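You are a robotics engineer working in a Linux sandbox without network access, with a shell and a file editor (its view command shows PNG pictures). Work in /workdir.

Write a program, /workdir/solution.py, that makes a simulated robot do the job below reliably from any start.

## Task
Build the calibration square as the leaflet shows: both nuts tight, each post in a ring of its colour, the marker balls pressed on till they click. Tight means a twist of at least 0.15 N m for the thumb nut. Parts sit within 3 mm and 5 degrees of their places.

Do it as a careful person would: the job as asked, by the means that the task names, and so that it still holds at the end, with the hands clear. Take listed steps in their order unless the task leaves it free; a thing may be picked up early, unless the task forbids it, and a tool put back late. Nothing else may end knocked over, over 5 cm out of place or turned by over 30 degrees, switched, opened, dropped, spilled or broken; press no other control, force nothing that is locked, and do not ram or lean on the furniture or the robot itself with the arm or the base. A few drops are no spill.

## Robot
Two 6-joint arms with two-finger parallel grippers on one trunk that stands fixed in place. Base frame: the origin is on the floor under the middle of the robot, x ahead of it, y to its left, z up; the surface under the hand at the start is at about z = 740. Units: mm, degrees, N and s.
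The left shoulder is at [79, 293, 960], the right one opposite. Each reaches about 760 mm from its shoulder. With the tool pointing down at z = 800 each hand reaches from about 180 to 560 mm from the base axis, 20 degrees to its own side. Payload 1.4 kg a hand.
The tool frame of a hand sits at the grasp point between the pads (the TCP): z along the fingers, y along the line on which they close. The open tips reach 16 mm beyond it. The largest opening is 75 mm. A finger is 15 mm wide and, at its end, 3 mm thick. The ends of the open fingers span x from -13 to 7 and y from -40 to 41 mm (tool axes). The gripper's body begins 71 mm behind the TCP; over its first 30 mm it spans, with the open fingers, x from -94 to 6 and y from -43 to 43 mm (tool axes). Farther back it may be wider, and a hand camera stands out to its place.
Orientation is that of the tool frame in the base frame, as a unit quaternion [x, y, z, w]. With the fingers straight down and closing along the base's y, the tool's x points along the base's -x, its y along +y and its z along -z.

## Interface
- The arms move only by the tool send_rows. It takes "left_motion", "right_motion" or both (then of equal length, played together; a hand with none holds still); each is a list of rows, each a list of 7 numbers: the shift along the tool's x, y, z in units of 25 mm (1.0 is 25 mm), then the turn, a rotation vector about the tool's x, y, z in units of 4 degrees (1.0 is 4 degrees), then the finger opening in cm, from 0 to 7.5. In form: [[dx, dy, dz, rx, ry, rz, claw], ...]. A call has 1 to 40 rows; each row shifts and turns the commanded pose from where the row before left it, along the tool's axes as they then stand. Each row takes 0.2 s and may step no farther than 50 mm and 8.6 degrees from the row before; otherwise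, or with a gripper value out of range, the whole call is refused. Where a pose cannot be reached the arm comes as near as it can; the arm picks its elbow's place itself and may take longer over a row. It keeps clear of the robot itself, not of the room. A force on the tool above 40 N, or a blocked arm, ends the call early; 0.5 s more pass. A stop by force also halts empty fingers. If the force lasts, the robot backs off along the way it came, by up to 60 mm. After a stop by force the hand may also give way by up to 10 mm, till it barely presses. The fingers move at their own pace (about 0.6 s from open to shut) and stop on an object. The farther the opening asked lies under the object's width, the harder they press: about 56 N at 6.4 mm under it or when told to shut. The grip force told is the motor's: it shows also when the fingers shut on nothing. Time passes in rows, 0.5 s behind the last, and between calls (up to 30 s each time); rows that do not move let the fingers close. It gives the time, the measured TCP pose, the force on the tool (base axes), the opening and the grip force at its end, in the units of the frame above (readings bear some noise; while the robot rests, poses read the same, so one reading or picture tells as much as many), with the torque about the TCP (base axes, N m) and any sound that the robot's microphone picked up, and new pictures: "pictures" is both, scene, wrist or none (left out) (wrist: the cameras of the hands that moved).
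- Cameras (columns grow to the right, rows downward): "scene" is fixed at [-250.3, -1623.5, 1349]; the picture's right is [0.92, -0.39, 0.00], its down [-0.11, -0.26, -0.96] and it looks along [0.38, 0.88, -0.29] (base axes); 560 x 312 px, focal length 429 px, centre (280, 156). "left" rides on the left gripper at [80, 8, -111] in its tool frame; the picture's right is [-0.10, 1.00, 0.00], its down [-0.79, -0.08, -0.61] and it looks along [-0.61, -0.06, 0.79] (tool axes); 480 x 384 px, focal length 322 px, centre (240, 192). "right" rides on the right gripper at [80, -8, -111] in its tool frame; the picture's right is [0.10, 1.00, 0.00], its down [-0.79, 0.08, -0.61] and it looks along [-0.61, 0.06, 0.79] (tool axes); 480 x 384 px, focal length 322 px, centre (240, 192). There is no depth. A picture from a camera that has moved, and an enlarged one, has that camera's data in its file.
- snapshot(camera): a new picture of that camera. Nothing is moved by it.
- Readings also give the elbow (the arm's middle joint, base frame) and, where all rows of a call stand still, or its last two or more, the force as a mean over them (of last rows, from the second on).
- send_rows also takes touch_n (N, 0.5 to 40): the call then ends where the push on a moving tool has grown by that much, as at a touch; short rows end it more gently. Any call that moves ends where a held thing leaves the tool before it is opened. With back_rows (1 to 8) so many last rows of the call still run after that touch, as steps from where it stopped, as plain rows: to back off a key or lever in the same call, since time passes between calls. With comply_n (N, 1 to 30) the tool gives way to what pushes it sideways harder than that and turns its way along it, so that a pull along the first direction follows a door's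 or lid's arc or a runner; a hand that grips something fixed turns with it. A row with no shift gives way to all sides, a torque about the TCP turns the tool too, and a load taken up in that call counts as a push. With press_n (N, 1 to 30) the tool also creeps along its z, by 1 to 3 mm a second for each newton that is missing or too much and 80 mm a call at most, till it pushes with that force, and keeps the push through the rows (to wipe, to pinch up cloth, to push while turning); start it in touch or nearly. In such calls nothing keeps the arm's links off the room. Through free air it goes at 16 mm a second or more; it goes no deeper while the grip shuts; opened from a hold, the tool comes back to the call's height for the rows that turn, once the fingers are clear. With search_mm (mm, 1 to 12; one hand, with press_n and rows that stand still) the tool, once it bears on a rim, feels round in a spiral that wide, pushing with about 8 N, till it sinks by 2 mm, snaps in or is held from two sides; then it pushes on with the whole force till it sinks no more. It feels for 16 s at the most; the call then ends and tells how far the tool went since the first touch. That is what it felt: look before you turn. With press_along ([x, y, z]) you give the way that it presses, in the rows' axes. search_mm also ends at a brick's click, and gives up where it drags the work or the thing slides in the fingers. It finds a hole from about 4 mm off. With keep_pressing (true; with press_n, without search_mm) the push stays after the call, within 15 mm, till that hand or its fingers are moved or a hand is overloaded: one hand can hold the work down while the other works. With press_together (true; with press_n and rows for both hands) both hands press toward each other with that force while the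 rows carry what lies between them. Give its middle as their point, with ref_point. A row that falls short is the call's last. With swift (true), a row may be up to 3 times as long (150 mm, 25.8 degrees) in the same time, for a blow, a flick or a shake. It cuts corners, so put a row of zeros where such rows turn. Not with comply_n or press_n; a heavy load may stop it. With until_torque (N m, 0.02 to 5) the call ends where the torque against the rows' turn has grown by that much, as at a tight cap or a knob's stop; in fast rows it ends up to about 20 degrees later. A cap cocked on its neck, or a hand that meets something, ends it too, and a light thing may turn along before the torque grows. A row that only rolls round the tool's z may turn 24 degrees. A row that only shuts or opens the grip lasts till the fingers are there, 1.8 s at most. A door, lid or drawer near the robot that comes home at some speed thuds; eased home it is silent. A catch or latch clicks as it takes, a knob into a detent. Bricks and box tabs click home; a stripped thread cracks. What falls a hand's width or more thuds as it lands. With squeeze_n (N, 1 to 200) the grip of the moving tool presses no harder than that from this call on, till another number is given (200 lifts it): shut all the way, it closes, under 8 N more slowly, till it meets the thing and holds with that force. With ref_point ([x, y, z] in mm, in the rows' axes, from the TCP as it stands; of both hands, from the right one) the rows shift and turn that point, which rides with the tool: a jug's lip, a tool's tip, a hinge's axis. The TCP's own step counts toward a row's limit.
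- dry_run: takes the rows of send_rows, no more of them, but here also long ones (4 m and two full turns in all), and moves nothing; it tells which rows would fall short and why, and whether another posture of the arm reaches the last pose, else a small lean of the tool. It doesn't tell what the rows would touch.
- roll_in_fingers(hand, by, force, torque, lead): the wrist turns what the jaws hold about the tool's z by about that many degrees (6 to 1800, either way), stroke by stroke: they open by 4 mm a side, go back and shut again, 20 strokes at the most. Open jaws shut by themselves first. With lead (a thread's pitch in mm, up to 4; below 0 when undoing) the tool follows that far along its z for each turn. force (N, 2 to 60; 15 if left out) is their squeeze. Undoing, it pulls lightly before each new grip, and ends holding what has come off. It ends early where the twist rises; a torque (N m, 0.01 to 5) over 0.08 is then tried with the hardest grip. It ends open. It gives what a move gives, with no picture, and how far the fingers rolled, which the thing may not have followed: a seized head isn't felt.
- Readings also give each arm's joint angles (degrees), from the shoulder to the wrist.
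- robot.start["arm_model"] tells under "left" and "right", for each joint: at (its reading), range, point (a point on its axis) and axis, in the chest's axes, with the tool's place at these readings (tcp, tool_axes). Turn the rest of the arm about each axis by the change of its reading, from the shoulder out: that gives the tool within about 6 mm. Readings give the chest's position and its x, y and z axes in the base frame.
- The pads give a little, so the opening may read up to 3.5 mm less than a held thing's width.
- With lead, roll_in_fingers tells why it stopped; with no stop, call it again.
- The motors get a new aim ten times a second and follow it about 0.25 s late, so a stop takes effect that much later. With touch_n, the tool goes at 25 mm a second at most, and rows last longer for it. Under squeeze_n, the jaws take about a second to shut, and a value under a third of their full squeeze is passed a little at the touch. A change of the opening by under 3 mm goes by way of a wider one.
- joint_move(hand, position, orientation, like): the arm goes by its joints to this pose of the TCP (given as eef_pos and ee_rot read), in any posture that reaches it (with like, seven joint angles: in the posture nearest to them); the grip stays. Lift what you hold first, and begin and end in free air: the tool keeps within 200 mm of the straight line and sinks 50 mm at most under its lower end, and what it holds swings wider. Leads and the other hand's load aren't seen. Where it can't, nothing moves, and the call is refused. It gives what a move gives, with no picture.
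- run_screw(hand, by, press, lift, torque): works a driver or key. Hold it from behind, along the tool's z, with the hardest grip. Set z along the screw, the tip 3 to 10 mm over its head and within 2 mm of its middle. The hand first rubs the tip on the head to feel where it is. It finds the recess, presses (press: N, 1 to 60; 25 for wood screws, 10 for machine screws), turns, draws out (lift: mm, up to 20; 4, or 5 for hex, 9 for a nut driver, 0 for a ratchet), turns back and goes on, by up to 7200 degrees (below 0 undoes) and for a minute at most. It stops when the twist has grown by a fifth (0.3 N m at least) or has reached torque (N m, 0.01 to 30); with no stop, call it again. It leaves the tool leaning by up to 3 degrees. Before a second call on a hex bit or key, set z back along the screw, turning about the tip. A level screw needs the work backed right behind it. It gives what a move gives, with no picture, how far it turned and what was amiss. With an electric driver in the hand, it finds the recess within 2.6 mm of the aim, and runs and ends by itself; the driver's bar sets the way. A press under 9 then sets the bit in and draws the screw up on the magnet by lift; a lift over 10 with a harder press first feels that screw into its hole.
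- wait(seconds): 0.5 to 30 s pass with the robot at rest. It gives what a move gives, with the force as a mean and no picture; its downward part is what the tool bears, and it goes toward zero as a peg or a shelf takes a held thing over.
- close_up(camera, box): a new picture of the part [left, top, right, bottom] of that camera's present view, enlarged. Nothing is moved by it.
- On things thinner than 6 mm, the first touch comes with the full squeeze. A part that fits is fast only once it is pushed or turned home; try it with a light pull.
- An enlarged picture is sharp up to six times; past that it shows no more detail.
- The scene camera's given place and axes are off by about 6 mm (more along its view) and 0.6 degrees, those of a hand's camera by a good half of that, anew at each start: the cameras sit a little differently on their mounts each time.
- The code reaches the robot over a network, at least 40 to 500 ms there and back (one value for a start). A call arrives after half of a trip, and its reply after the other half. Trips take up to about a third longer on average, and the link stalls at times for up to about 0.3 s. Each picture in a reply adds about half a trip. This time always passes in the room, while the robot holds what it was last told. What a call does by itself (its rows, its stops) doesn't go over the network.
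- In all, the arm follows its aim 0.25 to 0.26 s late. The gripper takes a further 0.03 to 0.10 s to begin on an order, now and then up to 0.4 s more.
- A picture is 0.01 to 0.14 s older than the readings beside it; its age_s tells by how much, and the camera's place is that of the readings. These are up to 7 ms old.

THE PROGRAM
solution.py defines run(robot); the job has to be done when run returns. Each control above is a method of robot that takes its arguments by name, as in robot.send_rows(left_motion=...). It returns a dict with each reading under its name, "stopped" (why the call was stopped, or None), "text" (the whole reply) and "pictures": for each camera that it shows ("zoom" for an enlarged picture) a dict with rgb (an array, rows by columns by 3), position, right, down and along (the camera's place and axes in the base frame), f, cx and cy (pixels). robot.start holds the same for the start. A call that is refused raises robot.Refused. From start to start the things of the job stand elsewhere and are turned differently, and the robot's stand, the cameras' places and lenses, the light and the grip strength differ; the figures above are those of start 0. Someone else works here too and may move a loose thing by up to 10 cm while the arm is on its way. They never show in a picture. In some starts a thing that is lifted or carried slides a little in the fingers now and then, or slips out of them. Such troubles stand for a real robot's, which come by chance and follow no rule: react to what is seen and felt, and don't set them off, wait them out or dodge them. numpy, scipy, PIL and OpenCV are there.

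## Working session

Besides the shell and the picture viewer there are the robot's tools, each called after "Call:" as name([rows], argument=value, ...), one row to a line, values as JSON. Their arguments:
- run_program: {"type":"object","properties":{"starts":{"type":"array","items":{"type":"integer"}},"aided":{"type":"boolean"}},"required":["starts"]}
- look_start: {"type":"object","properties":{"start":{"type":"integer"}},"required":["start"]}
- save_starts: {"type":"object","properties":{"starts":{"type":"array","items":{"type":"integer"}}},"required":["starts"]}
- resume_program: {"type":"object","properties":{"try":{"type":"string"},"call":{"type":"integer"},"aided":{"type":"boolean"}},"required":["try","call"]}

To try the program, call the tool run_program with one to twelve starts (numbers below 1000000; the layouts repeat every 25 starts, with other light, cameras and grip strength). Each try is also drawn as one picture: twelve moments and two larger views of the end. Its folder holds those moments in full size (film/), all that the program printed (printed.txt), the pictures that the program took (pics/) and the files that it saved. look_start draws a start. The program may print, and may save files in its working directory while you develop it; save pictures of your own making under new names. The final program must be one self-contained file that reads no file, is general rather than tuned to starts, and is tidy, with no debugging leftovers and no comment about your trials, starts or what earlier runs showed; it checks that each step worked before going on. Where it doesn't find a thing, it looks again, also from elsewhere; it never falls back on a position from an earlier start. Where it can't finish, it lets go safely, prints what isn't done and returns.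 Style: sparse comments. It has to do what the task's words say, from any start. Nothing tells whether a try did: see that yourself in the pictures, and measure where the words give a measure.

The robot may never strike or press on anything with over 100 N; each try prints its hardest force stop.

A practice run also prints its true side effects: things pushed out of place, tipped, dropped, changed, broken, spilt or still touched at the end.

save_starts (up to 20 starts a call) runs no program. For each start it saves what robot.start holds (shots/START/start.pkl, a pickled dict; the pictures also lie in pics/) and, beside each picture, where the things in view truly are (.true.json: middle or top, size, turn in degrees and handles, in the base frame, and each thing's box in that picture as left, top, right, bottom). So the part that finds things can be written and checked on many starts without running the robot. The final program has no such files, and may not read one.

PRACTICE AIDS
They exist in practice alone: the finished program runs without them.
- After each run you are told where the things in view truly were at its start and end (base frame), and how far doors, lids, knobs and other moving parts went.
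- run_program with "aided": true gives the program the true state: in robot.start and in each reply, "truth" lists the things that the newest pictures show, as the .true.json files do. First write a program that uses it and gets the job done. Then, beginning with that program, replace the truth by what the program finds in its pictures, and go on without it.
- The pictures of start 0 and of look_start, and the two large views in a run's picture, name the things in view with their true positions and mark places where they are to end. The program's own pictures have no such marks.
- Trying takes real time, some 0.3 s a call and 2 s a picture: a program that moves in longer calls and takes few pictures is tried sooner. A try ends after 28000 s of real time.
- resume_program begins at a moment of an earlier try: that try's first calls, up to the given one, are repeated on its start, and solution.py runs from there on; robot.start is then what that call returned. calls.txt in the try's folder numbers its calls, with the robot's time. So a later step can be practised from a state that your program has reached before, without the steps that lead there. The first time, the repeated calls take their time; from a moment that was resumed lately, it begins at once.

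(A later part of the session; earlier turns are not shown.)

View /workdir/pics/m0.png

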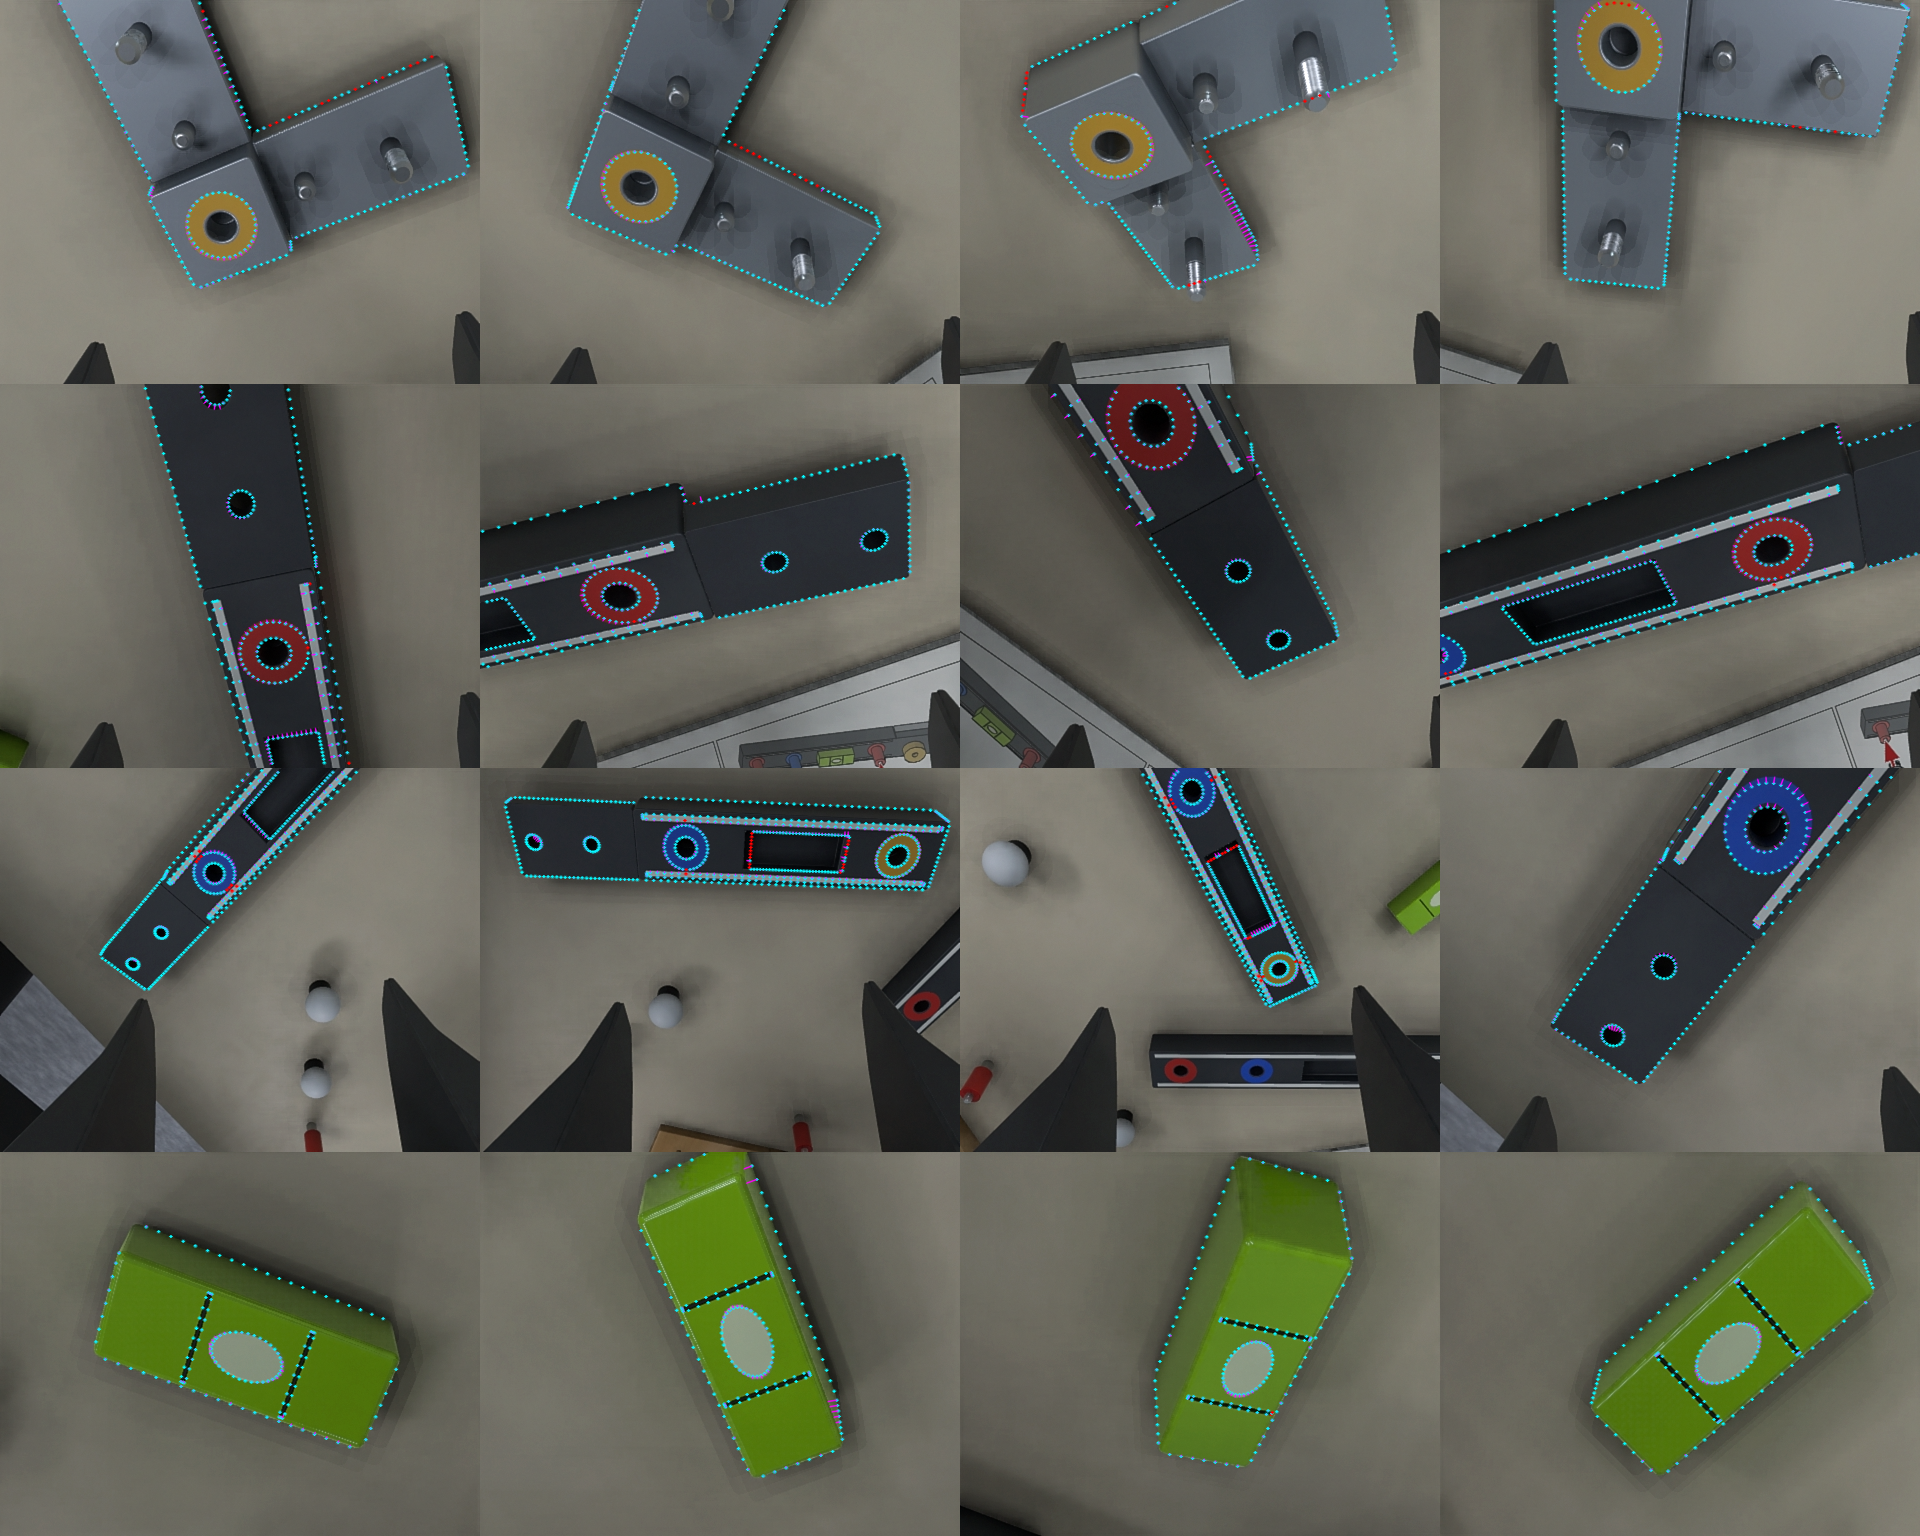

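```bash
cd /workdir && ls -la . dev src runs && cat src/a_geometry.py src/b_shapes.py
```

```text
.:
total 44
drwxr-xr-x  8 agent agent 4096 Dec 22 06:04 .
drwxr-xr-x 22 root  root  4096 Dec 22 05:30 ..
drwxr-xr-x  2 agent agent 4096 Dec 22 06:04 dev
drwxr-xr-x  2 agent agent 4096 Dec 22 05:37 pics
drwxr-xr-x 12 agent agent 4096 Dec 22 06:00 runs
drwxr-xr-x 22 agent agent 4096 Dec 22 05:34 shots
-rw-r--r--  1 agent agent 5086 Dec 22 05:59 solution.py
drwxr-xr-x  2 agent agent 4096 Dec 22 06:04 src
drwxr-xr-x  3 agent agent 4096 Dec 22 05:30 start0

dev:
total 44
drwxr-xr-x 2 agent agent 4096 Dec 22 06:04 .
drwxr-xr-x 8 agent agent 4096 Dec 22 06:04 ..
-rw-r--r-- 1 agent agent 5032 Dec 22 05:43 ba0.py
-rw-r--r-- 1 agent agent 1370 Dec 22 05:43 col0.py
-rw-r--r-- 1 agent agent 3442 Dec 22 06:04 dims.py
-rw-r--r-- 1 agent agent 1570 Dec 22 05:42 fk0.py
-rw-r--r-- 1 agent agent 2321 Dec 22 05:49 kin.py
-rw-r--r-- 1 agent agent  902 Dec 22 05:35 lib0.py
-rw-r--r-- 1 agent agent 1053 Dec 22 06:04 load.py
-rw-r--r-- 1 agent agent  763 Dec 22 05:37 mont.py

runs:
total 48
drwxr-xr-x 12 agent agent 4096 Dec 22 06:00 .
drwxr-xr-x  8 agent agent 4096 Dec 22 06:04 ..
drwxr-xr-x  3 agent agent 4096 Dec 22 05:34 002_start1
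drwxr-xr-x  4 agent agent 4096 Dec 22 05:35 003_start0
drwxr-xr-x  4 agent agent 4096 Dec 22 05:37 004_start0
drwxr-xr-x  4 agent agent 4096 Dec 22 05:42 005_start0
drwxr-xr-x  4 agent agent 4096 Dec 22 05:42 005_start3
drwxr-xr-x  4 agent agent 4096 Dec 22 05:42 005_start8
drwxr-xr-x  4 agent agent 4096 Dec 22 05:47 006_start0
drwxr-xr-x  4 agent agent 4096 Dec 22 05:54 007_start0
drwxr-xr-x  4 agent agent 4096 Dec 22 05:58 008_start0
drwxr-xr-x  4 agent agent 4096 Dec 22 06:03 009_start0

src:
total 32
drwxr-xr-x 2 agent agent 4096 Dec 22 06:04 .
drwxr-xr-x 8 agent agent 4096 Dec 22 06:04 ..
-rw-r--r-- 1 agent agent 2806 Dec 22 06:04 a_geometry.py
-rw-r--r-- 1 agent agent 7055 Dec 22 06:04 b_shapes.py
-rw-r--r-- 1 agent agent 8294 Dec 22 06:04 c_vision.py
"""Builds the calibration square: corner piece, arms, thumb nuts, levels, posts and marker balls."""
import itertools

import cv2
import numpy as np
from scipy import ndimage
from scipy.spatial import ConvexHull
from scipy.spatial.transform import Rotation

TABLE = 740.0
UP = np.array([0.0, 0.0, 1.0])
DOWN = np.diag([-1.0, 1.0, -1.0])


class Trouble(Exception):
    """A step did not work."""


# ---------------------------------------------------------------- geometry

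def rx(degrees):
    c, s = np.cos(np.radians(degrees)), np.sin(np.radians(degrees))
    return np.array([[1, 0, 0], [0, c, -s], [0, s, c]])


def ry(degrees):
    c, s = np.cos(np.radians(degrees)), np.sin(np.radians(degrees))
    return np.array([[c, 0, s], [0, 1, 0], [-s, 0, c]])


def rz(degrees):
    c, s = np.cos(np.radians(degrees)), np.sin(np.radians(degrees))
    return np.array([[c, -s, 0], [s, c, 0], [0, 0, 1]])


def rotation(vector):
    return cv2.Rodrigues(np.radians(np.asarray(vector, float)))[0]


def turn_of(R):
    return np.degrees(Rotation.from_matrix(R).as_rotvec())


def norm(v):
    return np.linalg.norm(v, axis=-1)


def unit(v):
    v = np.asarray(v, float)
    return v / np.maximum(norm(v), 1e-9)[..., None]


def wrap(angle, period=360):
    return (angle + period / 2) % period - period / 2


def angle_between(a, b):
    return np.degrees(np.arccos(np.clip(unit(a) @ unit(b), -1, 1)))


def heading(v):
    return np.degrees(np.arctan2(v[1], v[0]))


def swing(a, b):
    """The smallest rotation that takes direction a to direction b."""
    return rotation(unit(np.cross(a, b) + 1e-12) * angle_between(a, b))


class Pose:
    def __init__(self, p=(0, 0, 0), R=None):
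        self.p = np.array(p, float)
        self.R = np.eye(3) if R is None else R

    @staticmethod
    def flat(x, y, yaw=0.0, z=TABLE):
        return Pose((x, y, z), rz(yaw))

    def __mul__(self, other):
        return Pose(self.p + self.R @ other.p, self.R @ other.R)

    def __call__(self, points):
        return np.asarray(points, float) @ self.R.T + self.p

    def local(self, points):
        return (np.asarray(points, float) - self.p) @ self.R

    @property
    def inverse(self):
        return Pose(-self.p @ self.R, self.R.T)

    @property
    def yaw(self):
        return heading(self.R[:, 0])

    @property
    def lean(self):
        return angle_between(self.R[:, 2], UP)

    def shifted(self, by):
        return Pose(self.p + by, self.R)

    def raised(self, by):
        return self.shifted(by * UP)

    def turned(self, R, about):
        return Pose(about + R @ (self.p - about), R @ self.R)

    def nudged(self, step):
        return Pose(self.p + step[:3], rotation(step[3:]) @ self.R)

    def minus(self, other):
        return np.r_[self.p - other.p, turn_of(self.R @ other.R.T)]


# ---------------------------------------------------------------- shapes

def ring_points(count, phase=0.0):
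    a = np.radians(phase) + np.arange(count) * 2 * np.pi / count
    return np.c_[np.cos(a), np.sin(a), np.zeros(count)]


def line_points(a, b, spacing=2.0):
    count = int(np.clip(round(norm(b - a) / spacing), 3, 40))
    return a + ((np.arange(count) + 0.5) / count)[:, None] * (b - a)


class Solid:
    """A convex body. outline(eye) gives points, tangents and outward directions of its contour."""

    def __init__(self, corners, colour):
        self.corners, self.colour = np.asarray(corners, float), colour
        self.planes = np.unique(ConvexHull(self.corners).equations.round(5), axis=0)

    def entry(self, eye, rays, grow=0.0):
        """How far along each ray the body begins (inf: missed)."""
        slope = rays @ self.planes[:, :3].T
        slope[np.abs(slope) < 1e-9] = 1e-9
        t = (grow - self.planes[:, :3] @ eye - self.planes[:, 3]) / slope
        first, last = np.where(slope < 0, t, -np.inf).max(1), np.where(slope > 0, t, np.inf).min(1)
        return np.where((first < last) & (last > 0), first, np.inf)

    def distance(self, points):
        return (points @ self.planes[:, :3].T + self.planes[:, 3]).max(-1)


class Prism(Solid):
    def __init__(self, polygon, z0, z1, colour, bevel=0.0):
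        polygon = np.asarray(polygon, float)[:, :2]
        super().__init__([(x, y, z) for x, y in polygon for z in (z0, z1)], colour)
        side = unit(np.roll(polygon, -1, 0) - polygon) @ [[0, -1, 0], [1, 0, 0]]
        before = np.roll(side, 1, 0)
        core = np.c_[polygon, np.zeros(len(polygon))]
        core -= bevel * (side + before) / (1 + (side * before).sum(1))[:, None]
        low, high = core + (z0 + bevel) * UP, core + (z1 - bevel) * UP
        rows = []
        for i in range(len(core)):
            j = (i + 1) % len(core)
            for a, b, m, n in ((low[i], low[j], side[i], -UP), (high[i], high[j], side[i], UP),
                               (low[i], high[i], side[i], before[i])):
                rows += [(p, unit(b - a), m, n) for p in line_points(a, b)]
        self.edges, self.bevel = np.array(rows).transpose(1, 0, 2), bevel

    def outline(self, eye):
        return contour(eye, *self.edges, self.bevel)


def contour(eye, points, tangents, face, other, bevel):
    ray = eye - points
    keep = (ray * face).sum(1) * (ray * other).sum(1) < 0
    out = unit(np.cross(tangents, ray))
    out *= np.sign((out * (face + other)).sum(1))[:, None]
    return points + bevel * out, tangents, out, keep


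def box(x0, x1, half, z0, z1, colour, bevel=0.0, yaw=0):
    corners = np.array([(x0, -half, 0), (x1, -half, 0), (x1, half, 0), (x0, half, 0)])
    return Prism(corners @ rz(yaw).T, z0, z1, colour, bevel)


class Cylinder(Solid):
    def __init__(self, radius, z0, z1, colour, at=(0, 0), bevel=0.0, sides_only=False):
        self.at, self.radius, self.span, self.bevel = np.array([*at, 0.0]), radius, (z0, z1), bevel
        self.sides_only = sides_only
        super().__init__([self.at + p * radius + z * UP for p in ring_points(16) for z in (z0, z1)], colour)

    def outline(self, eye):
        radial = ring_points(40)
        parts = []
        for z, face in ((self.span[0] + self.bevel, -UP), (self.span[1] - self.bevel, UP)):
            rim = self.at + radial * (self.radius - self.bevel) + z * UP
            parts.append(contour(eye, rim, np.cross(UP, radial), radial, np.tile(face, (40, 1)), self.bevel))
            parts[-1][3][:] &= not self.sides_only
        flat = (eye - self.at) * [1, 1, 0]
        spread = np.degrees(np.arccos(min(self.radius / norm(flat), 1)))
        for sign in (-1, 1):
            out = rz(sign * spread) @ unit(flat)
            foot = self.at + out * self.radius
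            points = line_points(foot + self.span[0] * UP, foot + self.span[1] * UP, 1.2)
            count = len(points)
            parts.append((points, np.tile(UP, (count, 1)), np.tile(out, (count, 1)), np.ones(count, bool)))
        return [np.concatenate(column) for column in zip(*parts)]


class Sphere(Solid):
    def __init__(self, radius, z, colour):
        self.centre, self.radius = z * UP, radius
        shell = [p * np.cos(a) + np.sin(a) * UP for a in np.radians(range(-75, 76, 30)) for p in ring_points(12)]
        super().__init__(self.centre + radius * np.array(shell + [UP, -UP]), colour)

    def outline(self, eye):
        ray = eye - self.centre
        radial = ring_points(64) @ swing(UP, ray).T
        k = self.radius / norm(ray)
        out = radial * np.sqrt(1 - k * k) + k * unit(ray)
        return self.centre + self.radius * out, np.cross(unit(ray), radial), out, np.ones(64, bool)


class Mark:
    """A painted or drilled figure on an upward face."""

    def __init__(self, points, tangents, colour, around):
        self.points, self.tangents, self.colour, self.around = points, tangents, colour, around

    def outline(self, eye):
        return self.points, self.tangents, np.cross(self.tangents, UP), eye[2] > self.points[:, 2] + 10


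def oval(centre, radius, colour, around, minor=None):
    radial, size = ring_points(36 if radius > 5 else 20), np.array([radius, minor or radius, 0])
    return Mark(centre + radial * size, unit(np.cross(UP, radial) * size), colour, around)


def strip(x0, x1, y0, y1, z, colour, around):
    corners = np.array([(x0, y0, z), (x1, y0, z), (x1, y1, z), (x0, y1, z)], float)
    sides = [(line_points(a, b, 1.5), unit(b - a)) for a, b in zip(corners, np.roll(corners, -1, 0))]
    return Mark(np.vstack([p for p, _ in sides]), np.vstack([np.tile(t, (len(p), 1)) for p, t in sides]),
                colour, around)


class Shape:
    def __init__(self, solids, marks=(), spin=360):
        self.solids, self.marks, self.spin = solids, list(marks), spin
        self.corners = np.vstack([s.corners for s in solids])
        self.middle = (self.corners.min(0) + self.corners.max(0)) / 2

    def entry(self, eye, rays, grow=0.0):
        return np.min([s.entry(eye, rays, grow) for s in self.solids], 0)

    def edges(self, eye):
        """Rows of point, tangent, outward direction, colour inside, colour outside and visibility."""
        rows = []
        for item in self.solids + self.marks:
            points, tangents, out, keep = item.outline(eye)
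            if isinstance(item, Solid):
                for other in self.solids:
                    if other is not item and other.colour == item.colour:
                        keep = keep & np.isinf(other.entry(eye, points + 0.8 * out - eye, 0.3))
            around = getattr(item, "around", "any")
            rows.append((points, tangents, out, np.full(len(keep), COLOURS.index(item.colour)),
                         np.full(len(keep), COLOURS.index(around)), keep))
        points, tangents, out, inside, outside, keep = [np.concatenate(column) for column in zip(*rows)]
        keep &= self.entry(eye, points - eye, -0.15) > 1 - 1.0 / norm(points - eye)
        return points, tangents, out, inside, outside, keep
```

```bash
cd /workdir && cat src/c_vision.py dev/load.py dev/dims.py dev/kin.py dev/mont.py
```

```text
# ---------------------------------------------------------------- pictures

COLOURS = ["any", "red", "blue", "gold", "green", "pale", "dark", "steel", "table", "hole"]


def ramp(x, low, high):
    return np.clip((x - low) / (high - low), 0, 1)


def likeness(rgb, colour):
    """How well colours, given relative to the table's, match a class (0 to 1)."""
    r, g, b = (rgb[..., i] + 0.03 for i in range(3))
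    warm, cool = np.log(r / g), np.log(b / g)
    if colour == "red":
        return ramp(warm, 0.35, 0.65) * ramp(cool, -0.55, -0.35)
    if colour == "blue":
        return ramp(cool, 0.3, 0.55) * ramp(-warm, 0.05, 0.2)
    if colour == "gold":
        return ramp(-cool, 0.42, 0.62) * ramp(warm, -0.02, 0.06) * ramp(-warm, -0.7, -0.55)
    if colour == "green":
        return ramp(-cool, 0.25, 0.5) * ramp(-warm, 0.05, 0.18)
    grey = ramp(-np.abs(warm), -0.3, -0.18) * ramp(-np.abs(cool - 0.08), -0.4, -0.25)
    if colour == "pale":
        return grey * ramp(g, 0.45, 0.62)
    if colour == "dark":
        return ramp(-rgb.max(-1), -0.62, -0.48) * ramp(-np.abs(warm), -0.55, -0.35) * ramp(-cool, -0.55, -0.4)
    if colour == "hole":
        return ramp(-rgb.max(-1), -0.5, -0.3)
    if colour == "steel":
        return grey * ramp(cool - warm, 0.05, 0.14) * ramp(g, 0.15, 0.25)
    if colour == "table":
        return ramp(-np.abs(warm), -0.07, -0.045) * ramp(-np.abs(cool), -0.085, -0.055) * ramp(g, 0.42, 0.55)
    return np.ones_like(g)


def table_colour(rgb):
    pixels = rgb.reshape(-1, 3)[::7].astype(float) + 1
    warm, cool = np.log(pixels[:, 0] / pixels[:, 1]), np.log(pixels[:, 2] / pixels[:, 1])
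    pixels = pixels[(np.abs(warm) < 0.25) & (cool < 0.05) & (cool > -0.35) & (pixels[:, 1] > 70)]
    return np.median(pixels, 0)


class View:
    """A picture, its camera's pose, and the bodies (shape, pose) that may hide things in it."""

    def __init__(self, picture, camera, white, screens=()):
        self.image = picture["rgb"].astype(np.float32) / np.float32(white)
        self.f, self.centre = picture["f"], np.array([picture["cx"], picture["cy"]]) - 0.5
        self.size = np.array(self.image.shape[1::-1])
        self.camera, self.screens = camera, list(screens)

    def project(self, points):
        d = self.camera.local(points)
        return d[..., :2] / np.maximum(d[..., 2:], 1) * self.f + self.centre

    def rays(self, pixels):
        d = (np.asarray(pixels, float) - self.centre) / self.f
        return np.concatenate([d, np.ones(d.shape[:-1] + (1,))], -1) @ self.camera.R.T

    def on_plane(self, pixels, z):
        rays = self.rays(pixels)
        return self.camera.p + rays * ((z - self.camera.p[2]) / np.minimum(rays[..., 2], -1e-3))[..., None]

    def inside(self, pixels, margin=2):
        return ((pixels > margin) & (pixels < self.size - 1 - margin)).all(-1)

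    def sees(self, points, others=(), grow=1.0):
        seen = self.inside(self.project(points))
        for shape, pose in [*self.screens, *others]:
            eye = pose.local(self.camera.p)
            seen &= shape.entry(eye, pose.local(points) - eye, grow) > 1
        return seen

    def sample(self, pixels):
        grid = pixels.reshape(len(pixels), -1, 2).astype(np.float32)
        values = cv2.remap(self.image, grid, None, cv2.INTER_LINEAR, borderMode=cv2.BORDER_REPLICATE)
        return values.reshape(pixels.shape[:-1] + (3,))

    def find_edges(self, shape, pose, reach, others=()):
        """Seeks the shape's edges within reach (mm). Gives their points, pixels, normals and strengths."""
        points, tangents, out, inner, outer, keep = shape.edges(pose.local(self.camera.p))
        index = np.flatnonzero(keep)
        index = index[self.sees(pose(points[index]), others)]
        world = pose(points[index])
        pixels = self.project(world)
        if not len(index):
            return index, points[index], pixels, pixels, np.zeros(0)
        along = unit(self.project(world + 0.1 * tangents[index] @ pose.R.T) - pixels)
        normal = along @ [[0, 1], [-1, 0]]
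        outward = self.project(world + 0.1 * out[index] @ pose.R.T) - pixels
        normal *= np.sign((normal * outward).sum(1))[:, None]
        span = max(reach * self.f / np.median(self.camera.local(world)[:, 2]), 2.5)
        step = max(0.75, span / 30)
        half = int(span / step) + 4
        offsets = np.arange(-half, half + 1) * step
        line = pixels[:, None] + offsets[:, None] * normal[:, None]
        profile = np.mean([self.sample(line + k * along[:, None]) for k in (-1, 0, 1)], 0)
        slope = norm(profile[:, 4:-2] - profile[:, 2:-4])
        before, after = profile[:, :-6], profile[:, 6:]
        score = slope / (slope + 0.12) * self.inside(line[:, 3:-3], 1)
        for a, b in set(zip(inner[index], outer[index])):
            rows = (inner[index] == a) & (outer[index] == b)
            match = np.maximum(likeness(before[rows], COLOURS[a]), likeness(profile[rows, 1:-5], COLOURS[a]))
            if b:
                match *= np.maximum(likeness(after[rows], COLOURS[b]), likeness(profile[rows, 5:-1], COLOURS[b]))
            if COLOURS[a] in ("dark", "hole"):
                match *= after[rows].max(-1) > before[rows].max(-1)
            elif COLOURS[a] != "pale":
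                match *= 1 - 0.9 * likeness(after[rows], COLOURS[a])
            score[rows] *= match
        score[:, 1:-1] *= (slope[:, 1:-1] >= slope[:, :-2]) & (slope[:, 1:-1] > slope[:, 2:])
        best = 1 + np.argmax((score / (1 + (offsets[3:-3] / span) ** 2))[:, 1:-1], 1)
        rows = np.arange(len(best))
        a, b, c = slope[rows, best - 1], slope[rows, best], slope[rows, best + 1]
        shift = offsets[best + 3] + step * np.clip((a - c) / np.minimum(2 * (a - 2 * b + c), -1e-6), -1, 1)
        return index, points[index], pixels + shift[:, None] * normal, normal, ramp(score[rows, best], 0.1, 0.55)


class Fit:
    """A shape's pose fitted to its edges in some views.

    spread: prior deviations, mm and degrees, of a shift along and a turn about the axes of frame.
    """

    def __init__(self, views, shape, pose, spread, reach=6.0, others=(), frame=np.eye(3), prior=None):
        centre = Pose(shape.middle)
        prior, at = (prior or pose) * centre, pose * centre
        both = np.kron(np.eye(2), frame)
        stiffness = both @ np.diag(1 / np.square(np.array(spread, float))) @ both.T
        self.support, self.count, self.information = 0.0, 0, np.zeros((6, 6))
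        for reach in [r for r in (reach, reach * 0.6, reach * 0.35) if r > 1.2] + [1.2, 0.6]:
            found = [(view, *view.find_edges(shape, at * centre.inverse, reach, others)[1:]) for view in views]
            found = [f for f in found if len(f[1])]
            if not found:
                break
            for scale in (0.5, 0.3, 0.2, 0.12):
                self.information, pull, good = np.zeros((6, 6)), np.zeros(6), []
                for view, points, pixels, normal, strength in found:
                    world = at(points - shape.middle)
                    depth = np.maximum(view.camera.local(world)[:, 2], 10)
                    seen = view.project(world)
                    miss = ((pixels - seen) * normal).sum(1)
                    slant = -((seen - view.centre) * normal).sum(1) / view.f
                    push = np.c_[normal, slant] @ view.camera.R.T * (view.f / depth)[:, None]
                    J = np.c_[push, np.radians(np.cross(world - at.p, push))]
                    per_mm = view.f / depth
                    width = np.maximum(scale * reach * per_mm, 0.5)
                    weight = strength / (1 + (miss / width) ** 2) ** (2 if scale < 0.25 else 1)
                    weight /= np.maximum(0.7 * width, np.hypot(0.8, 0.15 * per_mm)) ** 2
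                    self.information += J.T @ (J * weight[:, None])
                    pull += J.T @ (weight * miss)
                    good.append((strength > 0.2) & (np.abs(miss) < np.maximum(0.4 * per_mm, 1.0)))
                at = at.nudged(np.linalg.solve(self.information + stiffness, pull - stiffness @ at.minus(prior)))
                self.support, self.count = np.concatenate(good).mean(), int(np.concatenate(good).sum())
        self.pose = at * centre.inverse
        self.spread = np.sqrt(np.diag(np.linalg.inv(self.information + stiffness)))
import glob,pickle,sys,time
sys.path.insert(0,'/workdir/dev')
def source(only=None):
    return ''.join(open(f).read() for f in sorted(glob.glob('/workdir/src/*.py')) if only is None or f.split('/')[-1][0] in only)
for _f in sorted(glob.glob('/workdir/src/*.py')): exec(compile(open(_f).read(),_f,'exec'))
np.set_printoptions(precision=2, suppress=True, linewidth=170)
def draw(view,items,reach=1.0,scale=1,im=None):
    if im is None:
        im=np.clip(view.image[...,::-1]*[135,148,152],0,255).astype(np.uint8)
        im=cv2.resize(im,None,fx=scale,fy=scale,interpolation=cv2.INTER_CUBIC)
    for shape,pose in items:
        i,P,px,n,s=view.find_edges(shape,pose,reach)
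        if not len(i): continue
        q=view.project(pose(P))
        for a,b,c in zip(q,px,s):
            a=tuple(np.round(((a+.5)*scale-.5)*16).astype(int));b=tuple(np.round(((b+.5)*scale-.5)*16).astype(int))
            cv2.circle(im,a,16,(255,255,0) if c>.2 else (0,0,255),-1,cv2.LINE_AA,4)
            if c>.2: cv2.line(im,a,b,(255,0,255),1,cv2.LINE_AA,4)
    return im
from load import *
import kin
from mont import mont
from scipy.optimize import least_squares
def corner(d):
    S=[box(-d['h'],d['h'],d['h'],0,20,'steel',d['bev'])];M=[oval((0,0,20),d['ring'],'gold','steel')]
    for yaw,k in((0,'s1'),(90,'s2')):
        S.append(box(16,d['end'],d['h'],0,d['t'],'steel',d['bev'],yaw))
    return Shape(S,M)
def arm(d,rings):
    S=[box(d['x0'],d['xs'],d['h'],10,20,'dark',d['bev']),box(d['xs'],d['x1'],d['h'],0,20,'dark',d['bev'])]
    M=[oval((d['r%d'%i],0,20),d['ring'],c,'dark') for i,c in enumerate(rings)]
    M+=[oval((d['r%d'%i],0,20),d['hole'],'hole',c) for i,c in enumerate(rings)]
    M+=[strip(d['w0'],d['w1'],d['wy0'],d['wy1'],20,'pale','dark'),strip(d['w0'],d['w1'],-d['wy1'],-d['wy0'],20,'pale','dark')]
    M+=[oval((d[k],0,20),d['pin'],'hole','dark') for k in('dowel','stud')]
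    M+=[strip(d['p0'],d['p1'],-d['pw'],d['pw'],20,'hole','dark')]
    return Shape(S,M)
def nut(d): return Shape([Prism(ring_points(12,d['ph'])*d['r'],d['z0'],15,'gold',d['bev'])],[oval((0,0,15),d['hole'],'gold','gold')][:0],30)
def level(d): return Shape([box(-d['l'],d['l'],d['w'],0,d['h'],'green',d['bev'])],[oval((0,0,d['h']),d['a'],'pale','green',d['b'])]+[strip(s*d['x']-.4,s*d['x']+.4,-d['lw'],d['lw'],d['h'],'dark','green') for s in(-1,1)],180)
def post(d,c): return Shape([Cylinder(d['r'],d['z0'],d['z1'],c,bevel=d['bev'])],[],0)
def ball(d): return Shape([Sphere(d['r'],d['z'],'pale'),Cylinder(d['rb'],0,12,'dark',bevel=d['bev'])],[],0)
A=dict(x0=17,xs=73,h=16,bev=.8,ring=10,hole=5,wy0=12,wy1=14,pin=3.3,dowel=26,w0=76,pw=8.5)
def along(c,yaw,off): return Pose.flat(c[0],c[1],yaw)*Pose((-off,0,0))
MOD={'corner':(corner,dict(h=16,bev=.8,ring=10,end=72,t=10),Pose.flat(492,277,17)*Pose((-28,-28,0)),['end']),
'long':(lambda d:arm(d,['red','blue','red']),dict(A,x1=270,r0=95,r1=200,r2=250,w1=267,stud=52,p0=125,p1=170),along((500,22),-102,143.5),['x0','x1']),
'short':(lambda d:arm(d,['blue','gold']),dict(A,x1=215,r0=95,r1=195,w1=212,stud=52,p0=125,p1=170),along((341,-32),16,116),['x0','x1']),
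'nut':(nut,dict(r=13,ph=0,z0=3,bev=.5,hole=3.3),Pose.flat(356,304,-133),[]),
'level':(level,dict(l=22,w=8,h=18,bev=1,a=5.5,b=3.5,x=8,lw=7),Pose.flat(393,75,126),['l']),
'red':(lambda d:post(d,'red'),dict(r=6.5,z0=10,z1=34,bev=.4),Pose.flat(277,-243),['z0']),
'ball':(ball,dict(r=9.5,z=18.5,rb=6.5,bev=.5),Pose.flat(304,-189),[])}
MOUNT={'left':Pose((80.4,7.9,-110.8),rotation([-28.46,-31.38,91.72])),'right':Pose((80.4,-7.9,-110.8),rotation([-30.58,-27.74,81.06]))}
OFF={'left':np.array([0,.5,0,0,0,5.3]),'right':np.array([.3,.3,0,-1.5,0,1.3])}
def views(name):
    out=[]
    for run in('008','009'):
        for h,n,P,r,z in pickle.load(open(f'/workdir/runs/{run}_start0/log.pkl','rb')):
            if n!=name or (run=='008' and n in('long','short','level')): continue
            cam=Pose(*kin.fk(1 if h=='left' else -1,kin.readq(r,h)+OFF[h]))*MOUNT[h]
            w={'left':[136,135,124],'right':[134,135,127]}[h]
            out.append((View(r['pictures'][h],cam,w),View(z,cam,w)))
    return out
if __name__=='__main__':
    ims=[]
    for name in sys.argv[1:]:
        f,d,P0,fixed=MOD[name];sh=f(d)
        for w,z in views(name)[:4]:
            F=Fit([w],sh,P0,[8,8,4,1,1,2],12);F=Fit([z],sh,F.pose,[8,8,4,1,1,2],3,prior=P0)
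            print(name,F.pose.minus(P0),round(F.support,2),F.count,F.spread)
            ims.append(draw(z,[(sh,F.pose)],2))
    mont(ims,'/workdir/pics/m0.png',4,rot=False)
import numpy as np, cv2, pickle, time
from scipy.spatial.transform import Rotation as Rot
np.set_printoptions(precision=2, suppress=True, linewidth=170)
DOWN = np.diag([-1., 1, -1])
def rx(a): c,s=np.cos(np.radians(a)),np.sin(np.radians(a)); return np.array([[1,0,0],[0,c,-s],[0,s,c]])
def ry(a): c,s=np.cos(np.radians(a)),np.sin(np.radians(a)); return np.array([[c,0,s],[0,1,0],[-s,0,c]])
def rz(a): c,s=np.cos(np.radians(a)),np.sin(np.radians(a)); return np.array([[c,-s,0],[s,c,0],[0,0,1]])
def rvec(R): return np.degrees(cv2.Rodrigues(R)[0].ravel())
def rmat(v): return cv2.Rodrigues(np.radians(np.asarray(v,float)))[0]
def fk(s,q,jac=False):
    R1=rz(q[0]);B=np.array([60.,300*s,960])
    S=B+R1@[20,0,0];E=S+R1@ry(q[1])@[0,0,264];P=E+R1@ry(q[1]+q[2])@[-60,0,245]
    R4=R1@ry(q[1]+q[2]+q[3]);W=P+74*R4[:,2];R=R4@rx(q[4])@rz(q[5]);p=W+R@[44,0,166.3]
    if not jac: return p,R
    A=np.array([[0,0,1],R1[:,1],R1[:,1],R1[:,1],R4[:,0],R[:,2]]);O=np.array([B,S,E,P,W,W])
    return p,R,np.vstack([np.radians(np.cross(A,p-O)).T,A.T]),O
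def ik(s,p,R):
    W=p-R@[44,0,166.3]-[60,300*s,960]
    a=np.degrees(np.arctan2(W[1],W[0]));M=rz(-a)@R
    al=-np.degrees(np.arcsin(M[1,2]));ph=np.degrees(np.arctan2(M[0,2],M[2,2]))%360
    ro=np.degrees(np.arctan2(M[1,0],M[1,1]))
    x=np.hypot(W[0],W[1])-20-74*np.sin(np.radians(ph));z=W[2]-74*np.cos(np.radians(ph))
    L=np.hypot(60,245);c=(x*x+z*z-264**2-L*L)/(2*264*L)
    if abs(c)>1: return None
    e=np.arccos(c);q2=np.degrees(np.arctan2(x,z)-np.arctan2(L*np.sin(e),264+L*np.cos(e)));q3=np.degrees(e+np.arctan2(60,245))
    return np.array([a,q2,q3,ph-q2-q3,al,ro])
def joints(r,h):
    s=1 if h=='left' else -1
    j=r[h+'_joint angles'];return np.array([-s*j[0],j[1],j[3],j[4],-s*(j[5]-90),-s*j[6]])
def pose(r,h): return np.array(r[h+'_eef_pos'],float), Rot.from_quat(r[h+'_ee_rot']).as_matrix()
def readq(r,h):
    s=1 if h=='left' else -1
    q=joints(r,h);p,R,J,_=fk(s,q,True);p1,R1=pose(r,h)
    w=np.r_[[1/.1]*3,[1/.05]*3]
    A=np.vstack([J*w[:,None],np.eye(6)/.035]);b=np.r_[np.r_[p1-p,rvec(R1@R.T)]*w,np.zeros(6)]
    return q+np.linalg.lstsq(A,b,rcond=None)[0]
def camR(p): 
    u,s,v=np.linalg.svd(np.array([p['right'],p['down'],p['along']]).T);return u@v
def row(p0,R0,p1,R1,claw):
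    return [float(x) for x in (*(R0.T@(p1-p0)/25),*(rvec(R0.T@R1)/4),claw)]
import sys,cv2,numpy as np,os
def mont(files,out,cols=4,rot=True,scale=1.0,label=True):
    ims=[]
    for f in files:
        im=cv2.imread(f) if isinstance(f,str) else f
        if rot and im.shape[:2]==(384,480): im=cv2.rotate(im,cv2.ROTATE_180)
        im=cv2.resize(im,(int(480*scale),int(384*scale)),interpolation=cv2.INTER_AREA if scale<1 else cv2.INTER_CUBIC)
        if label and isinstance(f,str): cv2.putText(im,os.path.basename(f)[:-4],(3,14),0,0.45,(0,255,255),1)
        ims.append(im)
    while len(ims)%cols: ims.append(np.zeros_like(ims[0]))
    cv2.imwrite(out,np.vstack([np.hstack(ims[i:i+cols]) for i in range(0,len(ims),cols)]))
if __name__=='__main__':
    mont(sys.argv[3:],'/workdir/pics/m0.png',int(sys.argv[1]),scale=float(sys.argv[2]))
```

```bash
cd /workdir && ls start0/pics runs/008_start0 runs/009_start0 && cd dev && python dims.py nut red ball
```

```text
runs/008_start0:
calls.txt
film
film.png
log.pkl
pics
printed.txt
solution.py

runs/009_start0:
calls.txt
film
film.png
log.pkl
pics
printed.txt
solution.py

start0/pics:
000_left.json
000_left.png
000_right.json
000_right.png
000_scene.json
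000_scene.png
nut [ 2.31  1.55 -1.39 -0.09 -0.09  0.07] 0.77 37 [0.09 0.29 0.7  0.97 0.89 1.22]
nut [ 2.46  6.36 -2.23  0.12 -0.12  1.06] 0.85 41 [0.21 0.16 0.57 0.87 0.89 1.22]
nut [ 4.09  9.15 -4.62  0.04  0.49  0.29] 0.6 29 [0.65 0.12 0.66 0.85 0.9  1.5 ]
nut [-3.22  7.91 -0.35 -0.02  0.04  0.19] 0.58 28 [0.36 0.2  0.86 0.94 0.96 1.23]
red [ 0.42 -2.03 -4.11 -0.97 -0.08  0.  ] 0.56 45 [0.19 0.34 1.14 0.5  0.52 2.  ]
red [ 5.36 -2.94 -4.51 -0.48 -1.    0.  ] 0.6 48 [0.51 0.12 1.16 0.35 0.57 2.  ]
red [10.23  0.27 -4.02  0.52 -0.99  0.  ] 0.92 74 [0.66 0.32 0.82 0.45 0.78 2.  ]
red [ 9.08  1.33 -3.65  0.75 -0.38 -0.  ] 0.6 48 [0.24 0.33 1.16 0.46 0.42 2.  ]
ball [-1.91  1.37 12.38 -2.02 -1.16  0.01] 0.95 74 [0.08 0.1  0.37 0.39 0.37 1.99]
ball [-1.1  -2.09 12.35 -0.23 -3.02  0.  ] 0.98 80 [0.15 0.03 0.35 0.3  0.27 1.99]
ball [ 0.32 -5.52  8.06  1.39 -1.67  0.03] 0.96 93 [0.43 0.3  0.51 0.53 0.68 1.97]
ball [ 6.64 -2.94 13.07  2.14 -0.95 -0.  ] 0.96 74 [0.07 0.1  0.33 0.33 0.45 1.99]
```

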